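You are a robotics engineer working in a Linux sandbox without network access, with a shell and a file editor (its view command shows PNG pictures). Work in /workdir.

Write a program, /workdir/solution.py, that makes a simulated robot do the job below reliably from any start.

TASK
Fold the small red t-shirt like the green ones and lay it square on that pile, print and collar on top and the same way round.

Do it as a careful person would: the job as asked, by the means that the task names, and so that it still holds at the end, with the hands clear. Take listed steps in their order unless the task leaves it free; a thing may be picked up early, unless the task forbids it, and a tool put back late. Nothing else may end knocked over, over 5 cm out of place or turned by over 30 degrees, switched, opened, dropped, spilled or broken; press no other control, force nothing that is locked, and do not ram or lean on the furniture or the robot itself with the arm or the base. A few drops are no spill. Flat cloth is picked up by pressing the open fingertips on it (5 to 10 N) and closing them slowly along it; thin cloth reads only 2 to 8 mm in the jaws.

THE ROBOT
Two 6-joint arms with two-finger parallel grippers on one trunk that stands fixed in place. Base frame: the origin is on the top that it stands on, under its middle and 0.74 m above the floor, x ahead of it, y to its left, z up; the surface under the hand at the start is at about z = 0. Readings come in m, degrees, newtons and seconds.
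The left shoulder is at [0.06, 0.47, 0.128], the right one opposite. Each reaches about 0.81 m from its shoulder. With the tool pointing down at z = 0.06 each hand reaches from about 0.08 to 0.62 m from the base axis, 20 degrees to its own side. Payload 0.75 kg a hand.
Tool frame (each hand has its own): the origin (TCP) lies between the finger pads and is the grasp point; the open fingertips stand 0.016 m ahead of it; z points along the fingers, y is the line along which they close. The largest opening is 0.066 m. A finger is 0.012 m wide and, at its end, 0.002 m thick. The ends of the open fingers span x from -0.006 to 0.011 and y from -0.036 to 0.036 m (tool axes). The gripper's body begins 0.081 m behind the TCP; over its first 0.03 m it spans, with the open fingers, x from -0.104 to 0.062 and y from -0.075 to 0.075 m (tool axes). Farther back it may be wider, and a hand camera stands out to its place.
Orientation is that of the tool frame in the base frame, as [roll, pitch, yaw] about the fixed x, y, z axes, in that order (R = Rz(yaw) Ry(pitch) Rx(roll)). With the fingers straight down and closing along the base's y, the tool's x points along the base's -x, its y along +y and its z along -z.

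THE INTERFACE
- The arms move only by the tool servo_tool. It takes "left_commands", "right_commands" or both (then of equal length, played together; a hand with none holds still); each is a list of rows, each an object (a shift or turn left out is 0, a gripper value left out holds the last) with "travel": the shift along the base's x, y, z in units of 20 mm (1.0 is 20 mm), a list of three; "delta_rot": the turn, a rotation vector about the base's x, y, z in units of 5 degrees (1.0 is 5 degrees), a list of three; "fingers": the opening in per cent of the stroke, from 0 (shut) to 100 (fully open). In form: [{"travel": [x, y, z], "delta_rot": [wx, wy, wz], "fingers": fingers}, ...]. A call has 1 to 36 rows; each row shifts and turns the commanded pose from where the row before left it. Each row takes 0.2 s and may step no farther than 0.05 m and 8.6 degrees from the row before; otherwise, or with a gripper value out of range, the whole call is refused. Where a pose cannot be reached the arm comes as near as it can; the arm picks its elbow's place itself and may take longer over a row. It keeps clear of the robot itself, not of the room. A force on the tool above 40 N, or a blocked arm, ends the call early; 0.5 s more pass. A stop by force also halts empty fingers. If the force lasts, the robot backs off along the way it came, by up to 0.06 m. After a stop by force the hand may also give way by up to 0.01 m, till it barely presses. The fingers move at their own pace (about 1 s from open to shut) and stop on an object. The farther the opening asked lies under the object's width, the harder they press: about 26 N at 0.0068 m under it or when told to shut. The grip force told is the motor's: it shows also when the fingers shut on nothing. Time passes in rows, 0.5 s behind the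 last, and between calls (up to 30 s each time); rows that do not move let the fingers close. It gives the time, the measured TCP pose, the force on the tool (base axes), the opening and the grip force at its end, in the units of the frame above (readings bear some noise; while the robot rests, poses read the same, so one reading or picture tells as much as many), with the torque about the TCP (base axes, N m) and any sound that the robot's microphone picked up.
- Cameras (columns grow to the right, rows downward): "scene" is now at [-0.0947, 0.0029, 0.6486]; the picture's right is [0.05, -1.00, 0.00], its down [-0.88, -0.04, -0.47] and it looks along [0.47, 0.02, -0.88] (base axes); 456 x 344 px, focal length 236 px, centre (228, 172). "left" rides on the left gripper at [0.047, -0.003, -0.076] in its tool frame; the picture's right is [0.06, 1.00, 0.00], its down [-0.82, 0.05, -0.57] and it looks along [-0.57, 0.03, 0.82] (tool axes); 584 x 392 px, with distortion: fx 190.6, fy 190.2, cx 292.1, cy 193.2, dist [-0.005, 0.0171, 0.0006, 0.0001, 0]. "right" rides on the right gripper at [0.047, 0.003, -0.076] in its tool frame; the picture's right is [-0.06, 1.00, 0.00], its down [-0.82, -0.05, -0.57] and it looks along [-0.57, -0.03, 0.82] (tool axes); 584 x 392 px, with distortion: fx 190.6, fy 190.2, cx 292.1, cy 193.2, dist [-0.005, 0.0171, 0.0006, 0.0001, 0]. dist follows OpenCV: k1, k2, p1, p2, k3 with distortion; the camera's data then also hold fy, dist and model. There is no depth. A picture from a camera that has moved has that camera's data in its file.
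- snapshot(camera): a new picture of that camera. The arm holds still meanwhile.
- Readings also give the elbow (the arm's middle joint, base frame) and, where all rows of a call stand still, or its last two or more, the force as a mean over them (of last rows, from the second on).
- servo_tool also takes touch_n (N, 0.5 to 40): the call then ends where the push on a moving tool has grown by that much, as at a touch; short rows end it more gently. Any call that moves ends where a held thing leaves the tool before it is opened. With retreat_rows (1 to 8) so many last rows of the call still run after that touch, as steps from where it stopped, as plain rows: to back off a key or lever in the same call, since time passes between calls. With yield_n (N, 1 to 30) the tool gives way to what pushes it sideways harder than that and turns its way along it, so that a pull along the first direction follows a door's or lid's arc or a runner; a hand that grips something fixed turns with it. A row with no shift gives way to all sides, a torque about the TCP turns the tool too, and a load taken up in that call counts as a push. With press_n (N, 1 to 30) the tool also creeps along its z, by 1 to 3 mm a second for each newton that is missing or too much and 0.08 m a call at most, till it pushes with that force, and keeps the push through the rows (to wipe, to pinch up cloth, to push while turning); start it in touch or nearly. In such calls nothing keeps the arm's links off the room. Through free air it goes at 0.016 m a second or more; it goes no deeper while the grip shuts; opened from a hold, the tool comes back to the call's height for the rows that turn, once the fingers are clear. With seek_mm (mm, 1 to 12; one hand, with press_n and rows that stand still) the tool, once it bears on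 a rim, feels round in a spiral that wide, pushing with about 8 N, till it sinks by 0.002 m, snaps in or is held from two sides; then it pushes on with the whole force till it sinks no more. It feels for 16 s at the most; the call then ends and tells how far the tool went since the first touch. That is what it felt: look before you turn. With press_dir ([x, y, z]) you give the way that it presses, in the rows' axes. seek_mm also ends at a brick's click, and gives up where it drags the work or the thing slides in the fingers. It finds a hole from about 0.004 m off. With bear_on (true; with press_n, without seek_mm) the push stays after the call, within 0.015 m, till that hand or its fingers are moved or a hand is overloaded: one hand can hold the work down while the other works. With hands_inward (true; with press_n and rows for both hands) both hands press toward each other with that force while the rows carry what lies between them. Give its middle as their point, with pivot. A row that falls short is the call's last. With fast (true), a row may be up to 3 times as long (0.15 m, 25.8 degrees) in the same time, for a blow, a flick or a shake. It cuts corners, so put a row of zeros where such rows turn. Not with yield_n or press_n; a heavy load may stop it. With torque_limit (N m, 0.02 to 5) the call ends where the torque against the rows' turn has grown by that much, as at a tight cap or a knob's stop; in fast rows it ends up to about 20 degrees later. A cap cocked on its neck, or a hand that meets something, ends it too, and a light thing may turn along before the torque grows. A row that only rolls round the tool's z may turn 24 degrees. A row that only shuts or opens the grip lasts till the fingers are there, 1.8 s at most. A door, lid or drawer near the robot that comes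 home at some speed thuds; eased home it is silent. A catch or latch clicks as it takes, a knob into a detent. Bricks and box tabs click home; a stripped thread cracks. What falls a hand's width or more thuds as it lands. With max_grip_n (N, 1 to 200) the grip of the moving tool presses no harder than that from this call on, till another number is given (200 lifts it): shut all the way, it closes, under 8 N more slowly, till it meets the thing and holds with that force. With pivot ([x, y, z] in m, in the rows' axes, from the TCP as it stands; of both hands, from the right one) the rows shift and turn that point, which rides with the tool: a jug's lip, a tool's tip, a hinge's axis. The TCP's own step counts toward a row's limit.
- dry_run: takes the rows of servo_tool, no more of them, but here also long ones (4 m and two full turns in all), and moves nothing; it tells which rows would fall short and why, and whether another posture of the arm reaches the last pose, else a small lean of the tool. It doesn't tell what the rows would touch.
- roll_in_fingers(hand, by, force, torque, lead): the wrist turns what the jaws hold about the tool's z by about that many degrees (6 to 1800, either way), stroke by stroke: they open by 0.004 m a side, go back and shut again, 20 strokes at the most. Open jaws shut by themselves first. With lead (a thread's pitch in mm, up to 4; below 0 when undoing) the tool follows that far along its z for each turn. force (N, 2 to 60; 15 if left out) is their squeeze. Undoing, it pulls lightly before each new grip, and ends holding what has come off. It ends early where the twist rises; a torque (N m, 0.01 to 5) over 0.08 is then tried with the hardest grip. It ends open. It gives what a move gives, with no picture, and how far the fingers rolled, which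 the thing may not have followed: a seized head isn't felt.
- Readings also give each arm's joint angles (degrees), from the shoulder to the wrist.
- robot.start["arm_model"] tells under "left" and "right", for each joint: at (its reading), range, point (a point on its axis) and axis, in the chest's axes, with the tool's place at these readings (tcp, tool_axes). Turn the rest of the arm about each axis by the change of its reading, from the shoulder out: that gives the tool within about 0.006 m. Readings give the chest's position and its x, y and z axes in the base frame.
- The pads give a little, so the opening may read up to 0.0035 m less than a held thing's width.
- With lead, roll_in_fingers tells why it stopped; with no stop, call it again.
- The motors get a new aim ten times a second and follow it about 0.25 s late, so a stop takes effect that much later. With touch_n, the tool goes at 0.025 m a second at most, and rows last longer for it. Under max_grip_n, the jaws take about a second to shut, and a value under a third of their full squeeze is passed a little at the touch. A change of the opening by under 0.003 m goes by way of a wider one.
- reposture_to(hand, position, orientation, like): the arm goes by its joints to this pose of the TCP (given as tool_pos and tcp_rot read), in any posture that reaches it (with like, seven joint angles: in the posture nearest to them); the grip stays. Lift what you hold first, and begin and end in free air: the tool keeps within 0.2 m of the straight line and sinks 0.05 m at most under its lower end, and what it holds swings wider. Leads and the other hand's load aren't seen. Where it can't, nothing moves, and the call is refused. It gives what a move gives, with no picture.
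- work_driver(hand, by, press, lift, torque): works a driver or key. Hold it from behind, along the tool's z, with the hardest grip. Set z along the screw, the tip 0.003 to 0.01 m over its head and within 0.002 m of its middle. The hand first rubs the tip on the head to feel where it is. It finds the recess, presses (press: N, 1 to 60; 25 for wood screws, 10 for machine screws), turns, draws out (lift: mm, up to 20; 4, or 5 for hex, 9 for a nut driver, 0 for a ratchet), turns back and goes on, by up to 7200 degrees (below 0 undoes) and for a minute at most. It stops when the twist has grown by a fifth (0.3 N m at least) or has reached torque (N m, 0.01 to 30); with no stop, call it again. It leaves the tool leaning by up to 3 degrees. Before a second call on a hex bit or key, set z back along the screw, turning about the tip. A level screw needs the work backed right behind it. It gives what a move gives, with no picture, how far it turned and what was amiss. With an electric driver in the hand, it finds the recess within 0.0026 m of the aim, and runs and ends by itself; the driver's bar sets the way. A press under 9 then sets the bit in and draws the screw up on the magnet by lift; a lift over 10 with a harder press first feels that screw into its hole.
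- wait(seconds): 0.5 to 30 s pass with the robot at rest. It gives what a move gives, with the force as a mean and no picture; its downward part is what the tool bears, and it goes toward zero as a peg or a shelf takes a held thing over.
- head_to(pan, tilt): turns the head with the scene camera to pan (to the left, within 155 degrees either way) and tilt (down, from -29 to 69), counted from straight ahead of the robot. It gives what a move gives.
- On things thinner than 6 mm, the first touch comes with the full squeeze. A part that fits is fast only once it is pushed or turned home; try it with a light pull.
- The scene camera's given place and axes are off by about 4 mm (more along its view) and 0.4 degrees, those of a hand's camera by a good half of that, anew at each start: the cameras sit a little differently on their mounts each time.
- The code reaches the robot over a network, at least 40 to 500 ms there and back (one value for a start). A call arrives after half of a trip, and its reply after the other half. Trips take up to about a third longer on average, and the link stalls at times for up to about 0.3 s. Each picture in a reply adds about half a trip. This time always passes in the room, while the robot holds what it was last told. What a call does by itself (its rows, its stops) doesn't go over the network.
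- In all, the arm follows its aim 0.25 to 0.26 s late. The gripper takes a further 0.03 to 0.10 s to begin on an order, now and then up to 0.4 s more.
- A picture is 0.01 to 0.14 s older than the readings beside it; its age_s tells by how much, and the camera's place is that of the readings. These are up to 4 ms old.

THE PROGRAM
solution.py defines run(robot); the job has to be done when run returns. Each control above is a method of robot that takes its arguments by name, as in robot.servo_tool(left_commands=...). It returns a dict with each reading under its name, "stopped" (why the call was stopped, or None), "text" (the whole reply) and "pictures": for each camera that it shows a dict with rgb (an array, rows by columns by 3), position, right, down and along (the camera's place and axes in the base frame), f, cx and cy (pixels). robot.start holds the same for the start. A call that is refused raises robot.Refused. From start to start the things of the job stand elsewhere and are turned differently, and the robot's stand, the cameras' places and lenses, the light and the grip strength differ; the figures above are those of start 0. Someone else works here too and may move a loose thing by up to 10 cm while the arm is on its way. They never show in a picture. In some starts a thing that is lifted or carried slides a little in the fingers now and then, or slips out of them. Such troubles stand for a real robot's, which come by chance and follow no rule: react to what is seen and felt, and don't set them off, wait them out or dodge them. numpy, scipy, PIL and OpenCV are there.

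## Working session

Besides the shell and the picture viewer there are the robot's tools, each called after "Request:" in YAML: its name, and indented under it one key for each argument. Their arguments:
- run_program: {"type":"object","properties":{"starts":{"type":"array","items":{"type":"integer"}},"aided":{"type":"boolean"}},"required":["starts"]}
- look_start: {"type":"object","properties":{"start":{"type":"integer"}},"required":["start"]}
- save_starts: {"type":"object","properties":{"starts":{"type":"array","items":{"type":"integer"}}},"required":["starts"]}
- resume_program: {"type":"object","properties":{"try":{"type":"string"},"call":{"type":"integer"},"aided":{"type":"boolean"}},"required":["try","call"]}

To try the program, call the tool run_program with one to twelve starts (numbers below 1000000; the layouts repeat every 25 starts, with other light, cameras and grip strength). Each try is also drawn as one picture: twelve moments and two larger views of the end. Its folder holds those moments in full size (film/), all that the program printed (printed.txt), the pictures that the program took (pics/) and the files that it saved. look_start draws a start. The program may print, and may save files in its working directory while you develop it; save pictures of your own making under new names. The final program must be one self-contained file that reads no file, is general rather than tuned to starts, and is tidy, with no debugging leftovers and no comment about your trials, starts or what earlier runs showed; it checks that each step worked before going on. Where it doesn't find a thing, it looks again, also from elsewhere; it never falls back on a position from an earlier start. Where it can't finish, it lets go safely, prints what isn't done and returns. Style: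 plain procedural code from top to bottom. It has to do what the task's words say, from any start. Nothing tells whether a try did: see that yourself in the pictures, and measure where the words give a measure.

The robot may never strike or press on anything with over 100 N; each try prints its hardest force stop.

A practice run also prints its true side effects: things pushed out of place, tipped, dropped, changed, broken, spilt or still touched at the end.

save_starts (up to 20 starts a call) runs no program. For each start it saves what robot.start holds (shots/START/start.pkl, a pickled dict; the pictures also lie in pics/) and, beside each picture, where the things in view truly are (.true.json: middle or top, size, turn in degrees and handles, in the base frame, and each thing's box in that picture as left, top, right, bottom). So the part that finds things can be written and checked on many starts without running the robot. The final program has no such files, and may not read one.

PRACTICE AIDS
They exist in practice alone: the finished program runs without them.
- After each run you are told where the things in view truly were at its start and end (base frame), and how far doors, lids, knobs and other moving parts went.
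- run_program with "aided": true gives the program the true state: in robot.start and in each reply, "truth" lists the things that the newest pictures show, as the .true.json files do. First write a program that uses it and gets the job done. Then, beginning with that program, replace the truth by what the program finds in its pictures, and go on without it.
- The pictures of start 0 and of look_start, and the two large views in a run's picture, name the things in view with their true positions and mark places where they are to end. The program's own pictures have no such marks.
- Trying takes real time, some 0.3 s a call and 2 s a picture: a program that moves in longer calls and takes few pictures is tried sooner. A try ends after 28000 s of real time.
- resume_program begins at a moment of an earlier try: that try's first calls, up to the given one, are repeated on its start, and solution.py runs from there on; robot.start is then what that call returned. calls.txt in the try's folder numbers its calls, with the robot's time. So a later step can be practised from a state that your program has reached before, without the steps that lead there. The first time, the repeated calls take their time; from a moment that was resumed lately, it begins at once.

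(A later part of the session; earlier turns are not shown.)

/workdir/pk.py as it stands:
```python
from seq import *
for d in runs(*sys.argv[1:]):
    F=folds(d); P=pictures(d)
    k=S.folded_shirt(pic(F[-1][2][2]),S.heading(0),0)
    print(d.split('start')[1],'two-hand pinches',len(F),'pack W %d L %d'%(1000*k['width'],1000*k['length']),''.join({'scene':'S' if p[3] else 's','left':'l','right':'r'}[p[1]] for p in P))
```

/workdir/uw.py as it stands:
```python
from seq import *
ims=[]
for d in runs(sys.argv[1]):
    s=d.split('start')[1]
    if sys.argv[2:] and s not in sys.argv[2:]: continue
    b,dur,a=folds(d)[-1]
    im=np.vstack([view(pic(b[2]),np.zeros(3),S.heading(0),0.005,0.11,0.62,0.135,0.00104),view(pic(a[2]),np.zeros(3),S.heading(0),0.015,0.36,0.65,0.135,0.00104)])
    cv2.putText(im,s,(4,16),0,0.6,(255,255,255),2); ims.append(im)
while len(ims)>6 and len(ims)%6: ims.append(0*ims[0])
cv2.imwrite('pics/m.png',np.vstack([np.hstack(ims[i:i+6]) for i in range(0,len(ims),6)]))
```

Request:
resume_program:
  try: "046_start1012"
  call: 148
  aided: true

```text
start 1012: the program ran to its end; ended at 254 s after 8 calls; force stops 0; side effects: none; picture: runs/050_start1012/film.png
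truly, at the start (base frame, m): small red t-shirt middle [0.378, 0.023, 0.002], its own corners (two of the hem, then the upper outer ends) [[0.166, -0.168, 0.002], [0.13, 0.163, 0.002], [0.464, 0.286, 0.002], [0.52, -0.216, 0.003]], the middle of its top edge [0.58, 0.045, 0.002], 100% lying open; folded green t-shirt middle [0.335, 0.409, 0.031], turned -117.0 degrees; folded green t-shirt middle [0.344, 0.413, 0.01], turned -120.0 degrees; blue work shorts middle [0.325, -0.528, 0.027], its own corners (two of the hem, then the upper outer ends) [[0.363, -0.485, 0.002], [0.236, -0.49, 0.001], [0.295, -0.488, 0.013], [0.325, -0.439, 0.001]], the middle of its top edge [0.184, -0.504, 0.034], 24% lying open
truly, at the end (base frame, m): small red t-shirt middle [0.326, 0.411, 0.053], its own corners (two of the hem, then the upper outer ends) [[0.405, 0.42, 0.051], [0.382, 0.371, 0.053], [0.398, 0.435, 0.051], [0.324, 0.347, 0.056]], the middle of its top edge [0.433, 0.347, 0.041], 29% lying open; folded green t-shirt middle [0.333, 0.413, 0.031], turned -116.0 degrees; folded green t-shirt middle [0.343, 0.413, 0.01], turned -120.0 degrees; blue work shorts middle [0.325, -0.528, 0.027], its own corners (two of the hem, then the upper outer ends) [[0.363, -0.485, 0.002], [0.236, -0.49, 0.001], [0.295, -0.488, 0.013], [0.325, -0.439, 0.001]], the middle of its top edge [0.184, -0.504, 0.034], 24% lying open; brown sample box right back ear middle [0.352, 0.679, 0.002], turned to 0.0 degrees (shut 90.0, open 0.0); brown sample box right side middle [0.253, 0.679, 0.002], turned to 0.0 degrees (shut 90.0, open 0.0); brown sample box right lid wing middle [0.449, 0.689, 0.002], turned to 0.0 degrees (shut 90.0, open 0.0)
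truly, parts that move: brown sample box right back ear turns from 90 (shut) to 0 (open) degrees: 0 at the start, 0 to 0 on the way, 0 at the end; brown sample box right lid wing turns from 90 (shut) to 0 (open) degrees: 0 at the start, 0 to 0 on the way, 0 at the end; brown sample box right side turns from 90 (shut) to 0 (open) degrees: 0 at the start, 0 to 0 on the way, 0 at the end; brown sample box right front ear turns from 90 (shut) to 0 (open) degrees: -0 at the start, -0 to -0 on the way, -0 at the end; brown sample box back wall turns from 90 (shut) to 0 (open) degrees: -0 at the start, -0 to -0 on the way, -0 at the end; brown sample box lid turns from 90 (shut) to 0 (open) degrees: 0 at the start, 0 to 0 on the way, 0 at the end; brown sample box front wall turns from 90 (shut) to 0 (open) degrees: -0 at the start, -0 to -0 on the way, -0 at the end; brown sample box wall top turns from 90 (shut) to 0 (open) degrees: -0 at the start, -0 to -0 on the way, -0 at the end
```

```bash
cd /workdir && cp dev/final_046.py solution.py; python3 iw.py runs/048_start1018 runs/049_start1017 runs/050_start1012
```

```text
runs/048_start1018 box 208 x 220 fill 0.84
runs/049_start1017 box 201 x 227 fill 0.91
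runs/050_start1012 box 192 x 231 fill 0.89
```

View /workdir/pics/m.png

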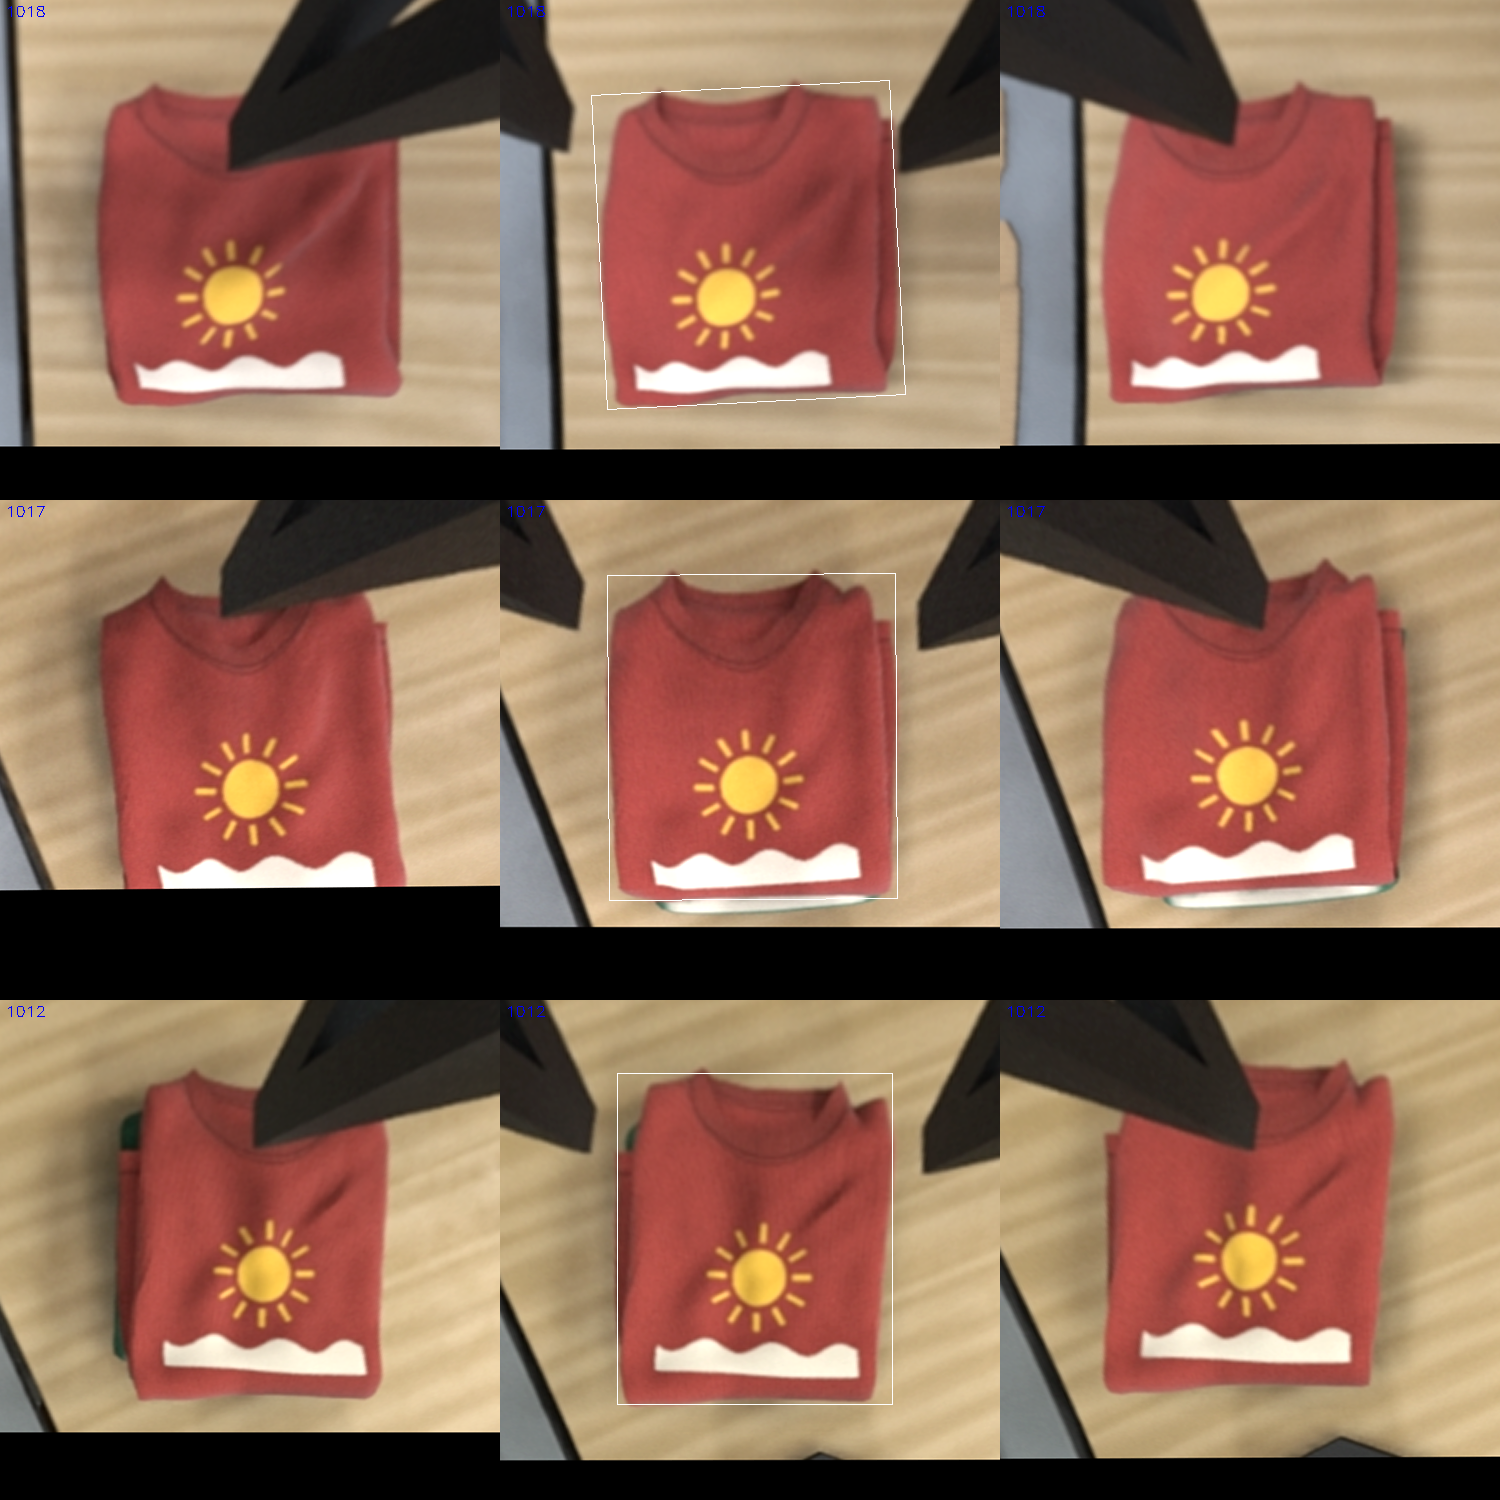

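```bash
cd /workdir && cmp solution.py runs/046_start1021/solution.py && echo "final file in place"
```

```text
final file in place
```

Request:
run_program:
  starts: [1024,1025,1026,1027,1028,1029,1030,1031,1032,1034,1035,1036]
  aided: false

```text
start 1024: the program ran to its end; ended at 232 s after 135 calls; force stops 0; side effects: none; picture: runs/051_start1024/film.png
truly, at the start (base frame, m): small red t-shirt middle [0.388, 0.092, 0.002], its own corners (two of the hem, then the upper outer ends) [[0.139, -0.048, 0.002], [0.177, 0.283, 0.002], [0.531, 0.329, 0.003], [0.471, -0.171, 0.002]], the middle of its top edge [0.59, 0.069, 0.002], 100% lying open; folded green t-shirt middle [0.344, 0.505, 0.031], turned -107.0 degrees; folded green t-shirt middle [0.353, 0.506, 0.01], turned -110.0 degrees; blue work shorts middle [0.325, -0.428, 0.027], its own corners (two of the hem, then the upper outer ends) [[0.363, -0.385, 0.002], [0.236, -0.39, 0.001], [0.296, -0.387, 0.013], [0.325, -0.339, 0.001]], the middle of its top edge [0.184, -0.404, 0.034], 24% lying open
truly, at the end (base frame, m): small red t-shirt middle [0.329, 0.505, 0.054], its own corners (two of the hem, then the upper outer ends) [[0.42, 0.496, 0.049], [0.398, 0.443, 0.05], [0.384, 0.533, 0.056], [0.289, 0.499, 0.046]], the middle of its top edge [0.442, 0.478, 0.043], 27% lying open; blue work shorts middle [0.325, -0.428, 0.027], its own corners (two of the hem, then the upper outer ends) [[0.363, -0.385, 0.002], [0.236, -0.39, 0.001], [0.296, -0.387, 0.013], [0.325, -0.339, 0.001]], the middle of its top edge [0.184, -0.404, 0.034], 24% lying open; folded green t-shirt middle [0.344, 0.505, 0.031], turned -107.0 degrees; folded green t-shirt middle [0.353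, 0.506, 0.01], turned -110.0 degrees
truly, parts that move: brown sample box right back ear turns from 90 (shut) to 0 (open) degrees: 0 at the start, 0 to 0 on the way, 0 at the end; brown sample box right lid wing turns from 90 (shut) to 0 (open) degrees: 0 at the start, 0 to 0 on the way, 0 at the end; brown sample box right side turns from 90 (shut) to 0 (open) degrees: 0 at the start, 0 to 0 on the way, 0 at the end; brown sample box right front ear turns from 90 (shut) to 0 (open) degrees: -0 at the start, -0 to -0 on the way, -0 at the end; brown sample box back wall turns from 90 (shut) to 0 (open) degrees: -0 at the start, -0 to -0 on the way, -0 at the end; brown sample box lid turns from 90 (shut) to 0 (open) degrees: 0 at the start, 0 to 0 on the way, 0 at the end; brown sample box front wall turns from 90 (shut) to 0 (open) degrees: -0 at the start, -0 to -0 on the way, -0 at the end; brown sample box lid flap turns from 90 (shut) to 0 (open) degrees: 0 at the start, 0 to 0 on the way, 0 at the end
The shirt lies folded on the pile.

start 1025: the program ran to its end; ended at 200 s after 130 calls; force stops 0; side effects: none; picture: runs/051_start1025/film.png
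truly, at the start (base frame, m): small red t-shirt middle [0.392, -0.041, 0.002], its own corners (two of the hem, then the upper outer ends) [[0.232, -0.277, 0.002], [0.117, 0.035, 0.002], [0.412, 0.236, 0.003], [0.587, -0.238, 0.003]], the middle of its top edge [0.582, 0.029, 0.002], 100% lying open; folded green t-shirt middle [0.414, 0.424, 0.031], turned -108.0 degrees; folded green t-shirt middle [0.423, 0.425, 0.01], turned -110.0 degrees; blue work shorts middle [0.325, -0.528, 0.027], its own corners (two of the hem, then the upper outer ends) [[0.363, -0.485, 0.002], [0.236, -0.49, 0.001], [0.296, -0.487, 0.013], [0.325, -0.439, 0.001]], the middle of its top edge [0.184, -0.504, 0.034], 24% lying open
truly, at the end (base frame, m): small red t-shirt middle [0.398, 0.428, 0.054], its own corners (two of the hem, then the upper outer ends) [[0.496, 0.406, 0.053], [0.473, 0.364, 0.051], [0.45, 0.467, 0.058], [0.36, 0.433, 0.049]], the middle of its top edge [0.503, 0.392, 0.05], 26% lying open; folded green t-shirt middle [0.412, 0.426, 0.031], turned -107.0 degrees; folded green t-shirt middle [0.423, 0.426, 0.01], turned -110.0 degrees; blue work shorts middle [0.325, -0.528, 0.027], its own corners (two of the hem, then the upper outer ends) [[0.363, -0.485, 0.002], [0.236, -0.49, 0.001], [0.296, -0.487, 0.013], [0.325, -0.439, 0.001]], the middle of its top edge [0.184, -0.504, 0.034], 24% lying open; brown sample box right back ear middle [0.351, 0.679, 0.002], turned to 0.0 degrees (shut 90.0, open 0.0); brown sample box right lid wing middle [0.448, 0.69, 0.002], turned to 0.0 degrees (shut 90.0, open 0.0); brown sample box right side middle [0.253, 0.679, 0.002], turned to 0.0 degrees (shut 90.0, open 0.0)
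truly, parts that move: brown sample box right back ear turns from 90 (shut) to 0 (open) degrees: 0 at the start, 0 to 0 on the way, 0 at the end; brown sample box right lid wing turns from 90 (shut) to 0 (open) degrees: 0 at the start, 0 to 0 on the way, 0 at the end; brown sample box right side turns from 90 (shut) to 0 (open) degrees: 0 at the start, 0 to 0 on the way, 0 at the end; brown sample box lid turns from 90 (shut) to 0 (open) degrees: 0 at the start, 0 to 0 on the way, 0 at the end; brown sample box back wall turns from 90 (shut) to 0 (open) degrees: -0 at the start, -0 to -0 on the way, -0 at the end; brown sample box lid flap turns from 90 (shut) to 0 (open) degrees: 0 at the start, 0 to 0 on the way, 0 at the end; brown sample box right front ear turns from 90 (shut) to 0 (open) degrees: -0 at the start, -0 to -0 on the way, -0 at the end; brown sample box front wall turns from 90 (shut) to 0 (open) degrees: -0 at the start, -0 to -0 on the way, -0 at the end
The shirt lies folded on the pile.

start 1026: the program ran to its end; ended at 237 s after 127 calls; force stops 0; side effects: none; picture: runs/051_start1026/film.png
truly, at the start (base frame, m): small red t-shirt middle [0.382, -0.046, 0.002], its own corners (two of the hem, then the upper outer ends) [[0.13, -0.18, 0.002], [0.175, 0.15, 0.002], [0.529, 0.189, 0.003], [0.462, -0.311, 0.003]], the middle of its top edge [0.583, -0.073, 0.002], 100% lying open; folded green t-shirt middle [0.314, 0.426, 0.031], turned -99.0 degrees; folded green t-shirt middle [0.324, 0.423, 0.01], turned -102.0 degrees; blue work shorts middle [0.325, -0.528, 0.027], its own corners (two of the hem, then the upper outer ends) [[0.363, -0.485, 0.002], [0.236, -0.49, 0.001], [0.296, -0.487, 0.013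], [0.325, -0.439, 0.001]], the middle of its top edge [0.184, -0.504, 0.034], 24% lying open
truly, at the end (base frame, m): small red t-shirt middle [0.3, 0.424, 0.053], its own corners (two of the hem, then the upper outer ends) [[0.403, 0.436, 0.049], [0.378, 0.394, 0.051], [0.326, 0.454, 0.051], [0.323, 0.367, 0.056]], the middle of its top edge [0.411, 0.399, 0.043], 27% lying open; folded green t-shirt middle [0.314, 0.426, 0.031], turned -99.0 degrees; folded green t-shirt middle [0.324, 0.423, 0.01], turned -102.0 degrees; blue work shorts middle [0.325, -0.528, 0.027], its own corners (two of the hem, then the upper outer ends) [[0.363, -0.485, 0.002], [0.236, -0.49, 0.001], [0.296, -0.487, 0.013], [0.325, -0.439, 0.001]], the middle of its top edge [0.184, -0.504, 0.034], 24% lying open; brown sample box right back ear middle [0.351, 0.679, 0.002], turned to 0.0 degrees (shut 90.0, open 0.0); brown sample box right lid wing middle [0.448, 0.69, 0.002], turned to 0.0 degrees (shut 90.0, open 0.0); brown sample box right side middle [0.253, 0.679, 0.002], turned to 0.0 degrees (shut 90.0, open 0.0)
truly, parts that move: brown sample box right back ear turns from 90 (shut) to 0 (open) degrees: 0 at the start, 0 to 0 on the way, 0 at the end; brown sample box right lid wing turns from 90 (shut) to 0 (open) degrees: 0 at the start, 0 to 0 on the way, 0 at the end; brown sample box right side turns from 90 (shut) to 0 (open) degrees: 0 at the start, 0 to 0 on the way, 0 at the end; brown sample box right front ear turns from 90 (shut) to 0 (open) degrees: -0 at the start, -0 to -0 on the way, -0 at the end; brown sample box back wall turns from 90 (shut) to 0 (open) degrees: -0 at the start, -0 to -0 on the way, -0 at the end; brown sample box lid turns from 90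 (shut) to 0 (open) degrees: 0 at the start, 0 to 0 on the way, 0 at the end; brown sample box front wall turns from 90 (shut) to 0 (open) degrees: -0 at the start, -0 to -0 on the way, -0 at the end; brown sample box inner wall turns from 90 (shut) to 0 (open) degrees: -0 at the start, -0 to -0 on the way, -0 at the end
The shirt lies folded on the pile.

start 1027: the program ran to its end; ended at 180 s after 129 calls; force stops 0; side effects: none; picture: runs/051_start1027/film.png
truly, at the start (base frame, m): small red t-shirt middle [0.38, -0.025, 0.002], its own corners (two of the hem, then the upper outer ends) [[0.152, -0.197, 0.002], [0.145, 0.136, 0.002], [0.489, 0.23, 0.003], [0.5, -0.275, 0.003]], the middle of its top edge [0.583, -0.02, 0.002], 100% lying open; folded green t-shirt middle [0.303, 0.406, 0.031], turned -87.0 degrees; folded green t-shirt middle [0.314, 0.412, 0.01], turned -89.0 degrees; blue work shorts middle [0.325, -0.528, 0.027], its own corners (two of the hem, then the upper outer ends) [[0.363, -0.485, 0.002], [0.236, -0.49, 0.001], [0.295, -0.488, 0.013], [0.325, -0.439, 0.001]], the middle of its top edge [0.184, -0.504, 0.034], 24% lying open
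truly, at the end (base frame, m): small red t-shirt middle [0.294, 0.407, 0.053], its own corners (two of the hem, then the upper outer ends) [[0.379, 0.462, 0.048], [0.375, 0.395, 0.051], [0.295, 0.407, 0.046], [0.335, 0.352, 0.056]], the middle of its top edge [0.411, 0.413, 0.043], 27% lying open; folded green t-shirt middle [0.303, 0.406, 0.031], turned -87.0 degrees; blue work shorts middle [0.325, -0.528, 0.027], its own corners (two of the hem, then the upper outer ends) [[0.363, -0.485, 0.002], [0.236, -0.49, 0.001], [0.295, -0.488, 0.013], [0.325, -0.439, 0.001]], the middle of its top edge [0.184, -0.504, 0.034], 24% lying open; folded green t-shirt middle [0.314, 0.412, 0.01], turned -89.0 degrees; brown sample box right back ear middle [0.352, 0.679, 0.002], turned to 0.0 degrees (shut 90.0, open 0.0); brown sample box right lid wing middle [0.449, 0.689, 0.002], turned to 0.0 degrees (shut 90.0, open 0.0); brown sample box right side middle [0.253, 0.679, 0.002], turned to 0.0 degrees (shut 90.0, open 0.0)
truly, parts that move: brown sample box right back ear turns from 90 (shut) to 0 (open) degrees: 0 at the start, 0 to 0 on the way, 0 at the end; brown sample box right lid wing turns from 90 (shut) to 0 (open) degrees: 0 at the start, 0 to 0 on the way, 0 at the end; brown sample box right side turns from 90 (shut) to 0 (open) degrees: 0 at the start, 0 to 0 on the way, 0 at the end; brown sample box right front ear turns from 90 (shut) to 0 (open) degrees: -0 at the start, -0 to -0 on the way, -0 at the end; brown sample box back wall turns from 90 (shut) to 0 (open) degrees: -0 at the start, -0 to -0 on the way, -0 at the end; brown sample box lid turns from 90 (shut) to 0 (open) degrees: 0 at the start, 0 to 0 on the way, 0 at the end; brown sample box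 front wall turns from 90 (shut) to 0 (open) degrees: -0 at the start, -0 to -0 on the way, -0 at the end; brown sample box wall top turns from 90 (shut) to 0 (open) degrees: -0 at the start, -0 to -0 on the way, -0 at the end
The shirt lies folded on the pile.

start 1028: the program ran to its end; ended at 221 s after 139 calls; force stops 0; side effects: none; picture: runs/051_start1028/film.png
truly, at the start (base frame, m): small red t-shirt middle [0.416, 0.153, 0.002], its own corners (two of the hem, then the upper outer ends) [[0.175, 0.001, 0.002], [0.195, 0.333, 0.002], [0.546, 0.397, 0.003], [0.515, -0.106, 0.003]], the middle of its top edge [0.619, 0.14, 0.002], 100% lying open; blue work shorts middle [0.325, -0.328, 0.027], its own corners (two of the hem, then the upper outer ends) [[0.363, -0.285, 0.002], [0.236, -0.29, 0.001], [0.295, -0.288, 0.013], [0.325, -0.239, 0.001]], the middle of its top edge [0.184, -0.304, 0.034], 24% lying open; folded green t-shirt middle [0.29, 0.603, 0.031], turned -78.0 degrees; folded green t-shirt middle [0.3, 0.616, 0.01], turned -80.0 degrees
truly, at the end (base frame, m): small red t-shirt middle [0.273, 0.6, 0.053], its own corners (two of the hem, then the upper outer ends) [[0.341, 0.63, 0.05], [0.351, 0.578, 0.054], [0.306, 0.658, 0.054], [0.335, 0.552, 0.053]], the middle of its top edge [0.393, 0.622, 0.043], 28% lying open; blue work shorts middle [0.325, -0.328, 0.027], its own corners (two of the hem, then the upper outer ends) [[0.363, -0.285, 0.002], [0.236, -0.29, 0.001], [0.295, -0.288, 0.013], [0.325, -0.239, 0.001]], the middle of its top edge [0.184, -0.304, 0.034], 24% lying open; folded green t-shirt middle [0.289, 0.604, 0.031], turned -77.0 degrees; folded green t-shirt middle [0.3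, 0.616, 0.01], turned -80.0 degrees
truly, parts that move: brown sample box right lid wing turns from 90 (shut) to 0 (open) degrees: 0 at the start, 0 to 0 on the way, 0 at the end; brown sample box right back ear turns from 90 (shut) to 0 (open) degrees: 0 at the start, 0 to 0 on the way, 0 at the end; brown sample box right side turns from 90 (shut) to 0 (open) degrees: 0 at the start, 0 to 0 on the way, 0 at the end; brown sample box back wall turns from 90 (shut) to 0 (open) degrees: -0 at the start, -0 to -0 on the way, -0 at the end; brown sample box lid turns from 90 (shut) to 0 (open) degrees: 0 at the start, 0 to 0 on the way, 0 at the end
The shirt lies folded on the pile.

start 1029: the program ran to its end; ended at 270 s after 140 calls; force stops 0; side effects: none; picture: runs/051_start1029/film.png
truly, at the start (base frame, m): small red t-shirt middle [0.422, 0.155, 0.002], its own corners (two of the hem, then the upper outer ends) [[0.214, -0.041, 0.002], [0.171, 0.29, 0.002], [0.503, 0.42, 0.003], [0.568, -0.08, 0.003]], the middle of its top edge [0.623, 0.181, 0.002], 100% lying open; blue work shorts middle [0.325, -0.328, 0.027], its own corners (two of the hem, then the upper outer ends) [[0.363, -0.285, 0.002], [0.236, -0.29, 0.001], [0.295, -0.288, 0.013], [0.325, -0.239, 0.001]], the middle of its top edge [0.184, -0.304, 0.034], 24% lying open; folded green t-shirt middle [0.261, 0.639, 0.031], turned -102.0 degrees; folded green t-shirt middle [0.27, 0.637, 0.01], turned -104.0 degrees
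truly, at the end (base frame, m): small red t-shirt middle [0.245, 0.642, 0.053], its own corners (two of the hem, then the upper outer ends) [[0.331, 0.636, 0.052], [0.306, 0.575, 0.05], [0.288, 0.697, 0.056], [0.236, 0.617, 0.047]], the middle of its top edge [0.36, 0.625, 0.043], 28% lying open; blue work shorts middle [0.325, -0.328, 0.027], its own corners (two of the hem, then the upper outer ends) [[0.363, -0.285, 0.002], [0.236, -0.29, 0.001], [0.295, -0.287, 0.013], [0.325, -0.239, 0.001]], the middle of its top edge [0.184, -0.304, 0.034], 24% lying open; folded green t-shirt middle [0.26, 0.639, 0.031], turned -102.0 degrees; folded green t-shirt middle [0.27, 0.637, 0.01], turned -104.0 degrees
truly, parts that move: brown sample box right back ear turns from 90 (shut) to 0 (open) degrees: 0 at the start, 0 to 0 on the way, 0 at the end; brown sample box right side turns from 90 (shut) to 0 (open) degrees: 0 at the start, 0 to 0 on the way, 0 at the end; brown sample box right lid wing turns from 90 (shut) to 0 (open) degrees: 0 at the start, 0 to 0 on the way, 0 at the end; brown sample box right front ear turns from 90 (shut) to 0 (open) degrees: -0 at the start, -0 to -0 on the way, -0 at the end; brown sample box back wall turns from 90 (shut) to 0 (open) degrees: -0 at the start, -0 to -0 on the way, -0 at the end; brown sample box lid turns from 90 (shut) to 0 (open) degrees: 0 at the start, 0 to 0 on the way, 0 at the end; brown sample box lid flap turns from 90 (shut) to 0 (open) degrees: 0 at the start, 0 to 0 on the way, 0 at the end
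The shirt lies folded on the pile.

start 1030: the program ran to its end; ended at 213 s after 129 calls; force stops 0; side effects: none; picture: runs/051_start1030/film.png
truly, at the start (base frame, m): small red t-shirt middle [0.412, 0.048, 0.002], its own corners (two of the hem, then the upper outer ends) [[0.149, -0.063, 0.002], [0.224, 0.262, 0.002], [0.581, 0.268, 0.003], [0.467, -0.224, 0.003]], the middle of its top edge [0.61, 0.002, 0.002], 100% lying open; folded green t-shirt middle [0.296, 0.535, 0.031], turned -79.0 degrees; folded green t-shirt middle [0.306, 0.547, 0.01], turned -82.0 degrees
truly, at the end (base frame, m): small red t-shirt middle [0.292, 0.539, 0.053], its own corners (two of the hem, then the upper outer ends) [[0.366, 0.565, 0.05], [0.379, 0.525, 0.054], [0.309, 0.593, 0.055], [0.358, 0.498, 0.053]], the middle of its top edge [0.403, 0.562, 0.043], 27% lying open; blue work shorts middle [0.325, -0.428, 0.027], its own corners (two of the hem, then the upper outer ends) [[0.363, -0.385, 0.002], [0.236, -0.39, 0.001], [0.295, -0.388, 0.013], [0.325, -0.339, 0.001]], the middle of its top edge [0.184, -0.404, 0.034], 24% lying open; folded green t-shirt middle [0.295, 0.535, 0.031], turned -79.0 degrees; folded green t-shirt middle [0.306, 0.547, 0.01], turned -82.0 degrees
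truly, parts that move: brown sample box right lid wing turns from 90 (shut) to 0 (open) degrees: 0 at the start, 0 to 0 on the way, 0 at the end; brown sample box right back ear turns from 90 (shut) to 0 (open) degrees: 0 at the start, 0 to 0 on the way, 0 at the end; brown sample box right side turns from 90 (shut) to 0 (open) degrees: 0 at the start, 0 to 0 on the way, 0 at the end; brown sample box right front ear turns from 90 (shut) to 0 (open) degrees: -0 at the start, -0 to -0 on the way, -0 at the end; brown sample box lid turns from 90 (shut) to 0 (open) degrees: 0 at the start, 0 to 0 on the way, 0 at the end; brown sample box back wall turns from 90 (shut) to 0 (open) degrees: -0 at the start, -0 to -0 on the way, -0 at the end; brown sample box front wall turns from 90 (shut) to 0 (open) degrees: -0 at the start, -0 to -0 on the way, -0 at the end; brown sample box inner wall turns from 90 (shut) to 0 (open) degrees: -0 at the start, -0 to -0 on the way, -0 at the end
The shirt lies folded on the pile.

start 1031: the program ran to its end; ended at 209 s after 137 calls; force stops 0; side effects: none; picture: runs/051_start1031/film.png
truly, at the start (base frame, m): small red t-shirt middle [0.414, -0.04, 0.002], its own corners (two of the hem, then the upper outer ends) [[0.219, -0.248, 0.002], [0.155, 0.079, 0.002], [0.478, 0.23, 0.003], [0.575, -0.265, 0.003]], the middle of its top edge [0.613, -0.001, 0.002], 100% lying open; folded green t-shirt middle [0.316, 0.422, 0.031], turned -94.0 degrees; folded green t-shirt middle [0.326, 0.421, 0.01], turned -97.0 degrees
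truly, at the end (base frame, m): small red t-shirt middle [0.302, 0.421, 0.053], its own corners (two of the hem, then the upper outer ends) [[0.395, 0.43, 0.052], [0.39, 0.385, 0.05], [0.337, 0.481, 0.055], [0.326, 0.362, 0.051]], the middle of its top edge [0.417, 0.411, 0.043], 27% lying open; folded green t-shirt middle [0.316, 0.422, 0.031], turned -94.0 degrees; folded green t-shirt middle [0.326, 0.421, 0.01], turned -97.0 degrees; blue work shorts middle [0.325, -0.528, 0.027], its own corners (two of the hem, then the upper outer ends) [[0.363, -0.485, 0.002], [0.236, -0.49, 0.001], [0.296, -0.487, 0.013], [0.325, -0.439, 0.001]], the middle of its top edge [0.184, -0.504, 0.034], 24% lying open; brown sample box right back ear middle [0.351, 0.679, 0.002], turned to 0.0 degrees (shut 90.0, open 0.0); brown sample box right lid wing middle [0.448, 0.69, 0.002], turned to 0.0 degrees (shut 90.0, open 0.0); brown sample box right side middle [0.253, 0.679, 0.002], turned to 0.0 degrees (shut 90.0, open 0.0)
truly, parts that move: brown sample box right back ear turns from 90 (shut) to 0 (open) degrees: 0 at the start, 0 to 0 on the way, 0 at the end; brown sample box right lid wing turns from 90 (shut) to 0 (open) degrees: 0 at the start, 0 to 0 on the way, 0 at the end; brown sample box right side turns from 90 (shut) to 0 (open) degrees: 0 at the start, 0 to 0 on the way, 0 at the end; brown sample box right front ear turns from 90 (shut) to 0 (open) degrees: -0 at the start, -0 to -0 on the way, -0 at the end; brown sample box back wall turns from 90 (shut) to 0 (open) degrees: -0 at the start, -0 to -0 on the way, -0 at the end; brown sample box lid turns from 90 (shut) to 0 (open) degrees: 0 at the start, 0 to 0 on the way, 0 at the end; brown sample box front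 wall turns from 90 (shut) to 0 (open) degrees: -0 at the start, -0 to -0 on the way, -0 at the end; brown sample box lid flap turns from 90 (shut) to 0 (open) degrees: 0 at the start, 0 to 0 on the way, 0 at the end
The shirt lies folded on the pile.

start 1032: the program ran to its end; ended at 203 s after 131 calls; force stops 0; side effects: none; picture: runs/051_start1032/film.png
truly, at the start (base frame, m): small red t-shirt middle [0.439, 0.158, 0.002], its own corners (two of the hem, then the upper outer ends) [[0.227, -0.033, 0.002], [0.191, 0.298, 0.002], [0.526, 0.421, 0.003], [0.58, -0.081, 0.003]], the middle of its top edge [0.641, 0.18, 0.002], 100% lying open; blue work shorts middle [0.325, -0.328, 0.027], its own corners (two of the hem, then the upper outer ends) [[0.363, -0.285, 0.002], [0.236, -0.29, 0.001], [0.295, -0.288, 0.013], [0.325, -0.239, 0.001]], the middle of its top edge [0.184, -0.304, 0.034], 24% lying open; folded green t-shirt middle [0.294, 0.633, 0.031], turned -87.0 degrees; folded green t-shirt middle [0.306, 0.639, 0.01], turned -89.0 degrees
truly, at the end (base frame, m): small red t-shirt middle [0.276, 0.627, 0.053], its own corners (two of the hem, then the upper outer ends) [[0.374, 0.649, 0.05], [0.385, 0.59, 0.049], [0.291, 0.673, 0.055], [0.264, 0.606, 0.046]], the middle of its top edge [0.388, 0.639, 0.05], 28% lying open; blue work shorts middle [0.325, -0.328, 0.027], its own corners (two of the hem, then the upper outer ends) [[0.363, -0.285, 0.002], [0.236, -0.29, 0.001], [0.295, -0.288, 0.013], [0.325, -0.239, 0.001]], the middle of its top edge [0.184, -0.304, 0.034], 24% lying open; folded green t-shirt middle [0.294, 0.633, 0.031], turned -87.0 degrees; folded green t-shirt middle [0.306, 0.639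, 0.01], turned -89.0 degrees
truly, parts that move: brown sample box right lid wing turns from 90 (shut) to 0 (open) degrees: 0 at the start, 0 to 0 on the way, 0 at the end; brown sample box right back ear turns from 90 (shut) to 0 (open) degrees: 0 at the start, 0 to 0 on the way, 0 at the end; brown sample box right side turns from 90 (shut) to 0 (open) degrees: 0 at the start, 0 to 0 on the way, 0 at the end; brown sample box right front ear turns from 90 (shut) to 0 (open) degrees: -0 at the start, -0 to -0 on the way, -0 at the end; brown sample box back wall turns from 90 (shut) to 0 (open) degrees: -0 at the start, -0 to -0 on the way, -0 at the end; brown sample box lid turns from 90 (shut) to 0 (open) degrees: 0 at the start, 0 to 0 on the way, 0 at the end; brown sample box front wall turns from 90 (shut) to 0 (open) degrees: -0 at the start, -0 to -0 on the way, -0 at the end; brown sample box wall top turns from 90 (shut) to 0 (open) degrees: -0 at the start, -0 to -0 on the way, -0 at the end
The shirt lies folded on the pile.

start 1034: the program ran to its end; ended at 207 s after 130 calls; force stops 0; side effects: none; picture: runs/051_start1034/film.png
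truly, at the start (base frame, m): small red t-shirt middle [0.341, -0.077, 0.002], its own corners (two of the hem, then the upper outer ends) [[0.103, -0.235, 0.002], [0.116, 0.098, 0.002], [0.464, 0.17, 0.002], [0.446, -0.334, 0.003]], the middle of its top edge [0.544, -0.085, 0.002], 100% lying open; folded green t-shirt middle [0.304, 0.318, 0.031], turned -92.0 degrees; folded green t-shirt middle [0.314, 0.319, 0.01], turned -94.0 degrees
truly, at the end (base frame, m): small red t-shirt middle [0.29, 0.314, 0.054], its own corners (two of the hem, then the upper outer ends) [[0.383, 0.352, 0.051], [0.374, 0.283, 0.051], [0.298, 0.305, 0.046], [0.319, 0.26, 0.057]], the middle of its top edge [0.403, 0.309, 0.043], 27% lying open; folded green t-shirt middle [0.302, 0.319, 0.031], turned -91.0 degrees; folded green t-shirt middle [0.314, 0.319, 0.01], turned -94.0 degrees; blue work shorts middle [0.325, -0.578, 0.027], its own corners (two of the hem, then the upper outer ends) [[0.363, -0.535, 0.002], [0.236, -0.54, 0.001], [0.296, -0.537, 0.013], [0.325, -0.489, 0.001]], the middle of its top edge [0.184, -0.554, 0.034], 24% lying open; brown sample box right back ear middle [0.351, 0.629, 0.002], turned to 0.0 degrees (shut 90.0, open 0.0); brown sample box right lid wing middle [0.448, 0.64, 0.002], turned to 0.0 degrees (shut 90.0, open 0.0); brown sample box right side middle [0.253, 0.629, 0.002], turned to 0.0 degrees (shut 90.0, open 0.0); brown sample box right front ear middle [0.153, 0.629, 0.002], turned to -0.0 degrees (shut 90.0, open 0.0)
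truly, parts that move: brown sample box right back ear turns from 90 (shut) to 0 (open) degrees: 0 at the start, 0 to 0 on the way, 0 at the end; brown sample box right lid wing turns from 90 (shut) to 0 (open) degrees: 0 at the start, 0 to 0 on the way, 0 at the end; brown sample box right side turns from 90 (shut) to 0 (open) degrees: 0 at the start, 0 to 0 on the way, 0 at the end; brown sample box right front ear turns from 90 (shut) to 0 (open) degrees: -0 at the start, -0 to -0 on the way, -0 at the end; brown sample box back wall turns from 90 (shut) to 0 (open) degrees: -0 at the start, -0 to -0 on the way, -0 at the end; brown sample box front wall turns from 90 (shut) to 0 (open) degrees: -0 at the start, -0 to -0 on the way, -0 at the end; brown sample box lid turns from 90 (shut) to 0 (open) degrees: 0 at the start, 0 to 0 on the way, 0 at the end; brown sample box inner wall turns from 90 (shut) to 0 (open) degrees: -0 at the start, -0 to -0 on the way, -0 at the end
The shirt lies folded on the pile.

start 1035: the program ran to its end; ended at 182 s after 133 calls; force stops 0; side effects: none; picture: runs/051_start1035/film.png
truly, at the start (base frame, m): small red t-shirt middle [0.341, -0.033, 0.002], its own corners (two of the hem, then the upper outer ends) [[0.148, -0.243, 0.002], [0.08, 0.083, 0.002], [0.402, 0.238, 0.003], [0.505, -0.256, 0.003]], the middle of its top edge [0.539, 0.009, 0.002], 100% lying open; folded green t-shirt middle [0.371, 0.443, 0.031], turned -82.0 degrees; folded green t-shirt middle [0.382, 0.453, 0.01], turned -85.0 degrees
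truly, at the end (base frame, m): small red t-shirt middle [0.356, 0.439, 0.054], its own corners (two of the hem, then the upper outer ends) [[0.421, 0.483, 0.051], [0.437, 0.424, 0.05], [0.376, 0.444, 0.046], [0.404, 0.386, 0.056]], the middle of its top edge [0.477, 0.456, 0.043], 28% lying open; folded green t-shirt middle [0.369, 0.445, 0.031], turned -81.0 degrees; folded green t-shirt middle [0.382, 0.453, 0.01], turned -85.0 degrees; blue work shorts middle [0.325, -0.528, 0.027], its own corners (two of the hem, then the upper outer ends) [[0.363, -0.485, 0.002], [0.236, -0.49, 0.001], [0.296, -0.487, 0.013], [0.325, -0.439, 0.001]], the middle of its top edge [0.184, -0.504, 0.034], 24% lying open; brown sample box right back ear middle [0.351, 0.679, 0.002], turned to 0.0 degrees (shut 90.0, open 0.0); brown sample box right lid wing middle [0.448, 0.69, 0.002], turned to 0.0 degrees (shut 90.0, open 0.0); brown sample box right side middle [0.253, 0.679, 0.002], turned to 0.0 degrees (shut 90.0, open 0.0)
truly, parts that move: brown sample box right lid wing turns from 90 (shut) to 0 (open) degrees: 0 at the start, 0 to 0 on the way, 0 at the end; brown sample box right back ear turns from 90 (shut) to 0 (open) degrees: 0 at the start, 0 to 0 on the way, 0 at the end; brown sample box right side turns from 90 (shut) to 0 (open) degrees: 0 at the start, 0 to 0 on the way, 0 at the end; brown sample box lid flap turns from 90 (shut) to 0 (open) degrees: 0 at the start, 0 to 0 on the way, 0 at the end; brown sample box lid turns from 90 (shut) to 0 (open) degrees: 0 at the start, 0 to 0 on the way, 0 at the end; brown sample box right front ear turns from 90 (shut) to 0 (open) degrees: -0 at the start, -0 to -0 on the way, -0 at the end; brown sample box back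 wall turns from 90 (shut) to 0 (open) degrees: -0 at the start, -0 to -0 on the way, -0 at the end; brown sample box front wall turns from 90 (shut) to 0 (open) degrees: -0 at the start, -0 to -0 on the way, -0 at the end
The shirt lies folded on the pile.

start 1036: the program ran to its end; ended at 200 s after 129 calls; force stops 0; side effects: none; picture: runs/051_start1036/film.png
truly, at the start (base frame, m): small red t-shirt middle [0.437, -0.019, 0.002], its own corners (two of the hem, then the upper outer ends) [[0.181, -0.145, 0.002], [0.236, 0.183, 0.002], [0.592, 0.211, 0.003], [0.509, -0.287, 0.003]], the middle of its top edge [0.637, -0.052, 0.002], 100% lying open; folded green t-shirt middle [0.376, 0.416, 0.031], turned -118.0 degrees; folded green t-shirt middle [0.385, 0.42, 0.01], turned -121.0 degrees
truly, at the end (base frame, m): small red t-shirt middle [0.369, 0.417, 0.054], its own corners (two of the hem, then the upper outer ends) [[0.456, 0.396, 0.05], [0.438, 0.359, 0.056], [0.361, 0.409, 0.047], [0.378, 0.367, 0.056]], the middle of its top edge [0.465, 0.356, 0.043], 27% lying open; folded green t-shirt middle [0.376, 0.416, 0.031], turned -118.0 degrees; folded green t-shirt middle [0.385, 0.42, 0.01], turned -121.0 degrees; blue work shorts middle [0.325, -0.528, 0.027], its own corners (two of the hem, then the upper outer ends) [[0.363, -0.485, 0.002], [0.236, -0.49, 0.001], [0.295, -0.488, 0.013], [0.325, -0.439, 0.001]], the middle of its top edge [0.184, -0.504, 0.034], 24% lying open; brown sample box right back ear middle [0.352, 0.679, 0.002], turned to 0.0 degrees (shut 90.0, open 0.0); brown sample box right lid wing middle [0.449, 0.689, 0.002], turned to 0.0 degrees (shut 90.0, open 0.0); brown sample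 box right side middle [0.253, 0.679, 0.002], turned to 0.0 degrees (shut 90.0, open 0.0)
truly, parts that move: brown sample box right back ear turns from 90 (shut) to 0 (open) degrees: 0 at the start, 0 to 0 on the way, 0 at the end; brown sample box right lid wing turns from 90 (shut) to 0 (open) degrees: 0 at the start, 0 to 0 on the way, 0 at the end; brown sample box right side turns from 90 (shut) to 0 (open) degrees: 0 at the start, 0 to 0 on the way, 0 at the end; brown sample box right front ear turns from 90 (shut) to 0 (open) degrees: -0 at the start, -0 to -0 on the way, -0 at the end; brown sample box lid turns from 90 (shut) to 0 (open) degrees: 0 at the start, 0 to 0 on the way, 0 at the end; brown sample box back wall turns from 90 (shut) to 0 (open) degrees: -0 at the start, -0 to -0 on the way, -0 at the end; brown sample box lid flap turns from 90 (shut) to 0 (open) degrees: 0 at the start, 0 to 0 on the way, 0 at the end; brown sample box front wall turns from 90 (shut) to 0 (open) degrees: -0 at the start, -0 to -0 on the way, -0 at the end
The shirt lies folded on the pile.
```

```bash
cd /workdir && python3 uv.py 4 051 && cp pics/m.png pics/u051.png && python3 uw.py 051; cp pics/m.png pics/w051.png; python3 pk.py 051
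```

```text
051_start1024 along -3 across -2 ang -2.3 | L 224/213 W 205/182 The shirt lies folded on the pile.
051_start1025 along -6 across -2 ang -4.4 | L 212/205 W 192/178 The shirt lies folded on the pile.
051_start1026 along -2 across -2 ang -1.4 | L 221/213 W 191/176 The shirt lies folded on the pile.
051_start1027 along 2 across 0 ang 1.2 | L 215/209 W 184/175 The shirt lies folded on the pile.
051_start1028 along -4 across -3 ang -2.6 | L 230/216 W 191/180 The shirt lies folded on the pile.
051_start1029 along -4 across -9 ang 1.4 | L 227/213 W 215/181 The shirt lies folded on the pile.
051_start1030 along 7 across 7 ang 3.3 | L 216/210 W 188/176 The shirt lies folded on the pile.
051_start1031 along -2 across -4 ang -1.9 | L 217/208 W 186/174 The shirt lies folded on the pile.
051_start1032 along -2 across -3 ang -0.7 | L 207/209 W 209/178 The shirt lies folded on the pile.
051_start1034 along -2 across -3 ang -2.3 | L 213/208 W 188/173 The shirt lies folded on the pile.
051_start1035 along -1 across -2 ang -1.9 | L 224/211 W 181/176 The shirt lies folded on the pile.
051_start1036 along 0 across 0 ang -3.0 | L 224/210 W 191/181 The shirt lies folded on the pile.
1024 two-hand pinches 3 pack W 180 L 214 SSsSslrsssSsSslrsssSSsSslrsSSSSSsSSSslsssssssS
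1025 two-hand pinches 3 pack W 179 L 225 SSsSslrsssSsSslrsssSSsSslrsSSSSSsSSSslsssssssS
1026 two-hand pinches 3 pack W 184 L 216 SSsSsrlsssSsSsrlsssSSsSslrsSSSSSsSSSslsssssssS
1027 two-hand pinches 3 pack W 187 L 211 SSsSsrlsssSsSsrlsssSSsSslrsSSSSSsSSSslsssssssS
1028 two-hand pinches 3 pack W 179 L 227 SSsSsSslrsssSsSslrsssSSsSslrsSSSSSsSSSslsssssssS
1029 two-hand pinches 3 pack W 189 L 222 SSsSsSslrsssSsSslrsssSSsSslrsSSSSSsSSSslsssssssS
1030 two-hand pinches 3 pack W 183 L 213 SSsSslrsssSsSslrsssSSsSslrsSSSSSsSSSslsssssssS
1031 two-hand pinches 3 pack W 175 L 224 SSsSslrsssSsSslrsssSSsSslrsSSSSSsSSSslsssssssS
1032 two-hand pinches 3 pack W 187 L 220 SSsSslrsssSsSslrsssSSsSslrsSSSSSsSSSslsssssssS
1034 two-hand pinches 3 pack W 185 L 214 SSsSsrlsssSsSsrlsssSSsSslrsSSSSSsSSSslsssssssS
1035 two-hand pinches 3 pack W 184 L 226 SSsSsrlsssSsSsrlsssSSsSslrsSSSSSsSSSslsssssssS
1036 two-hand pinches 3 pack W 181 L 224 SSsSsrlsssSsSsrlsssSSsSslrsSSSSSsSSSslsssssssS
```

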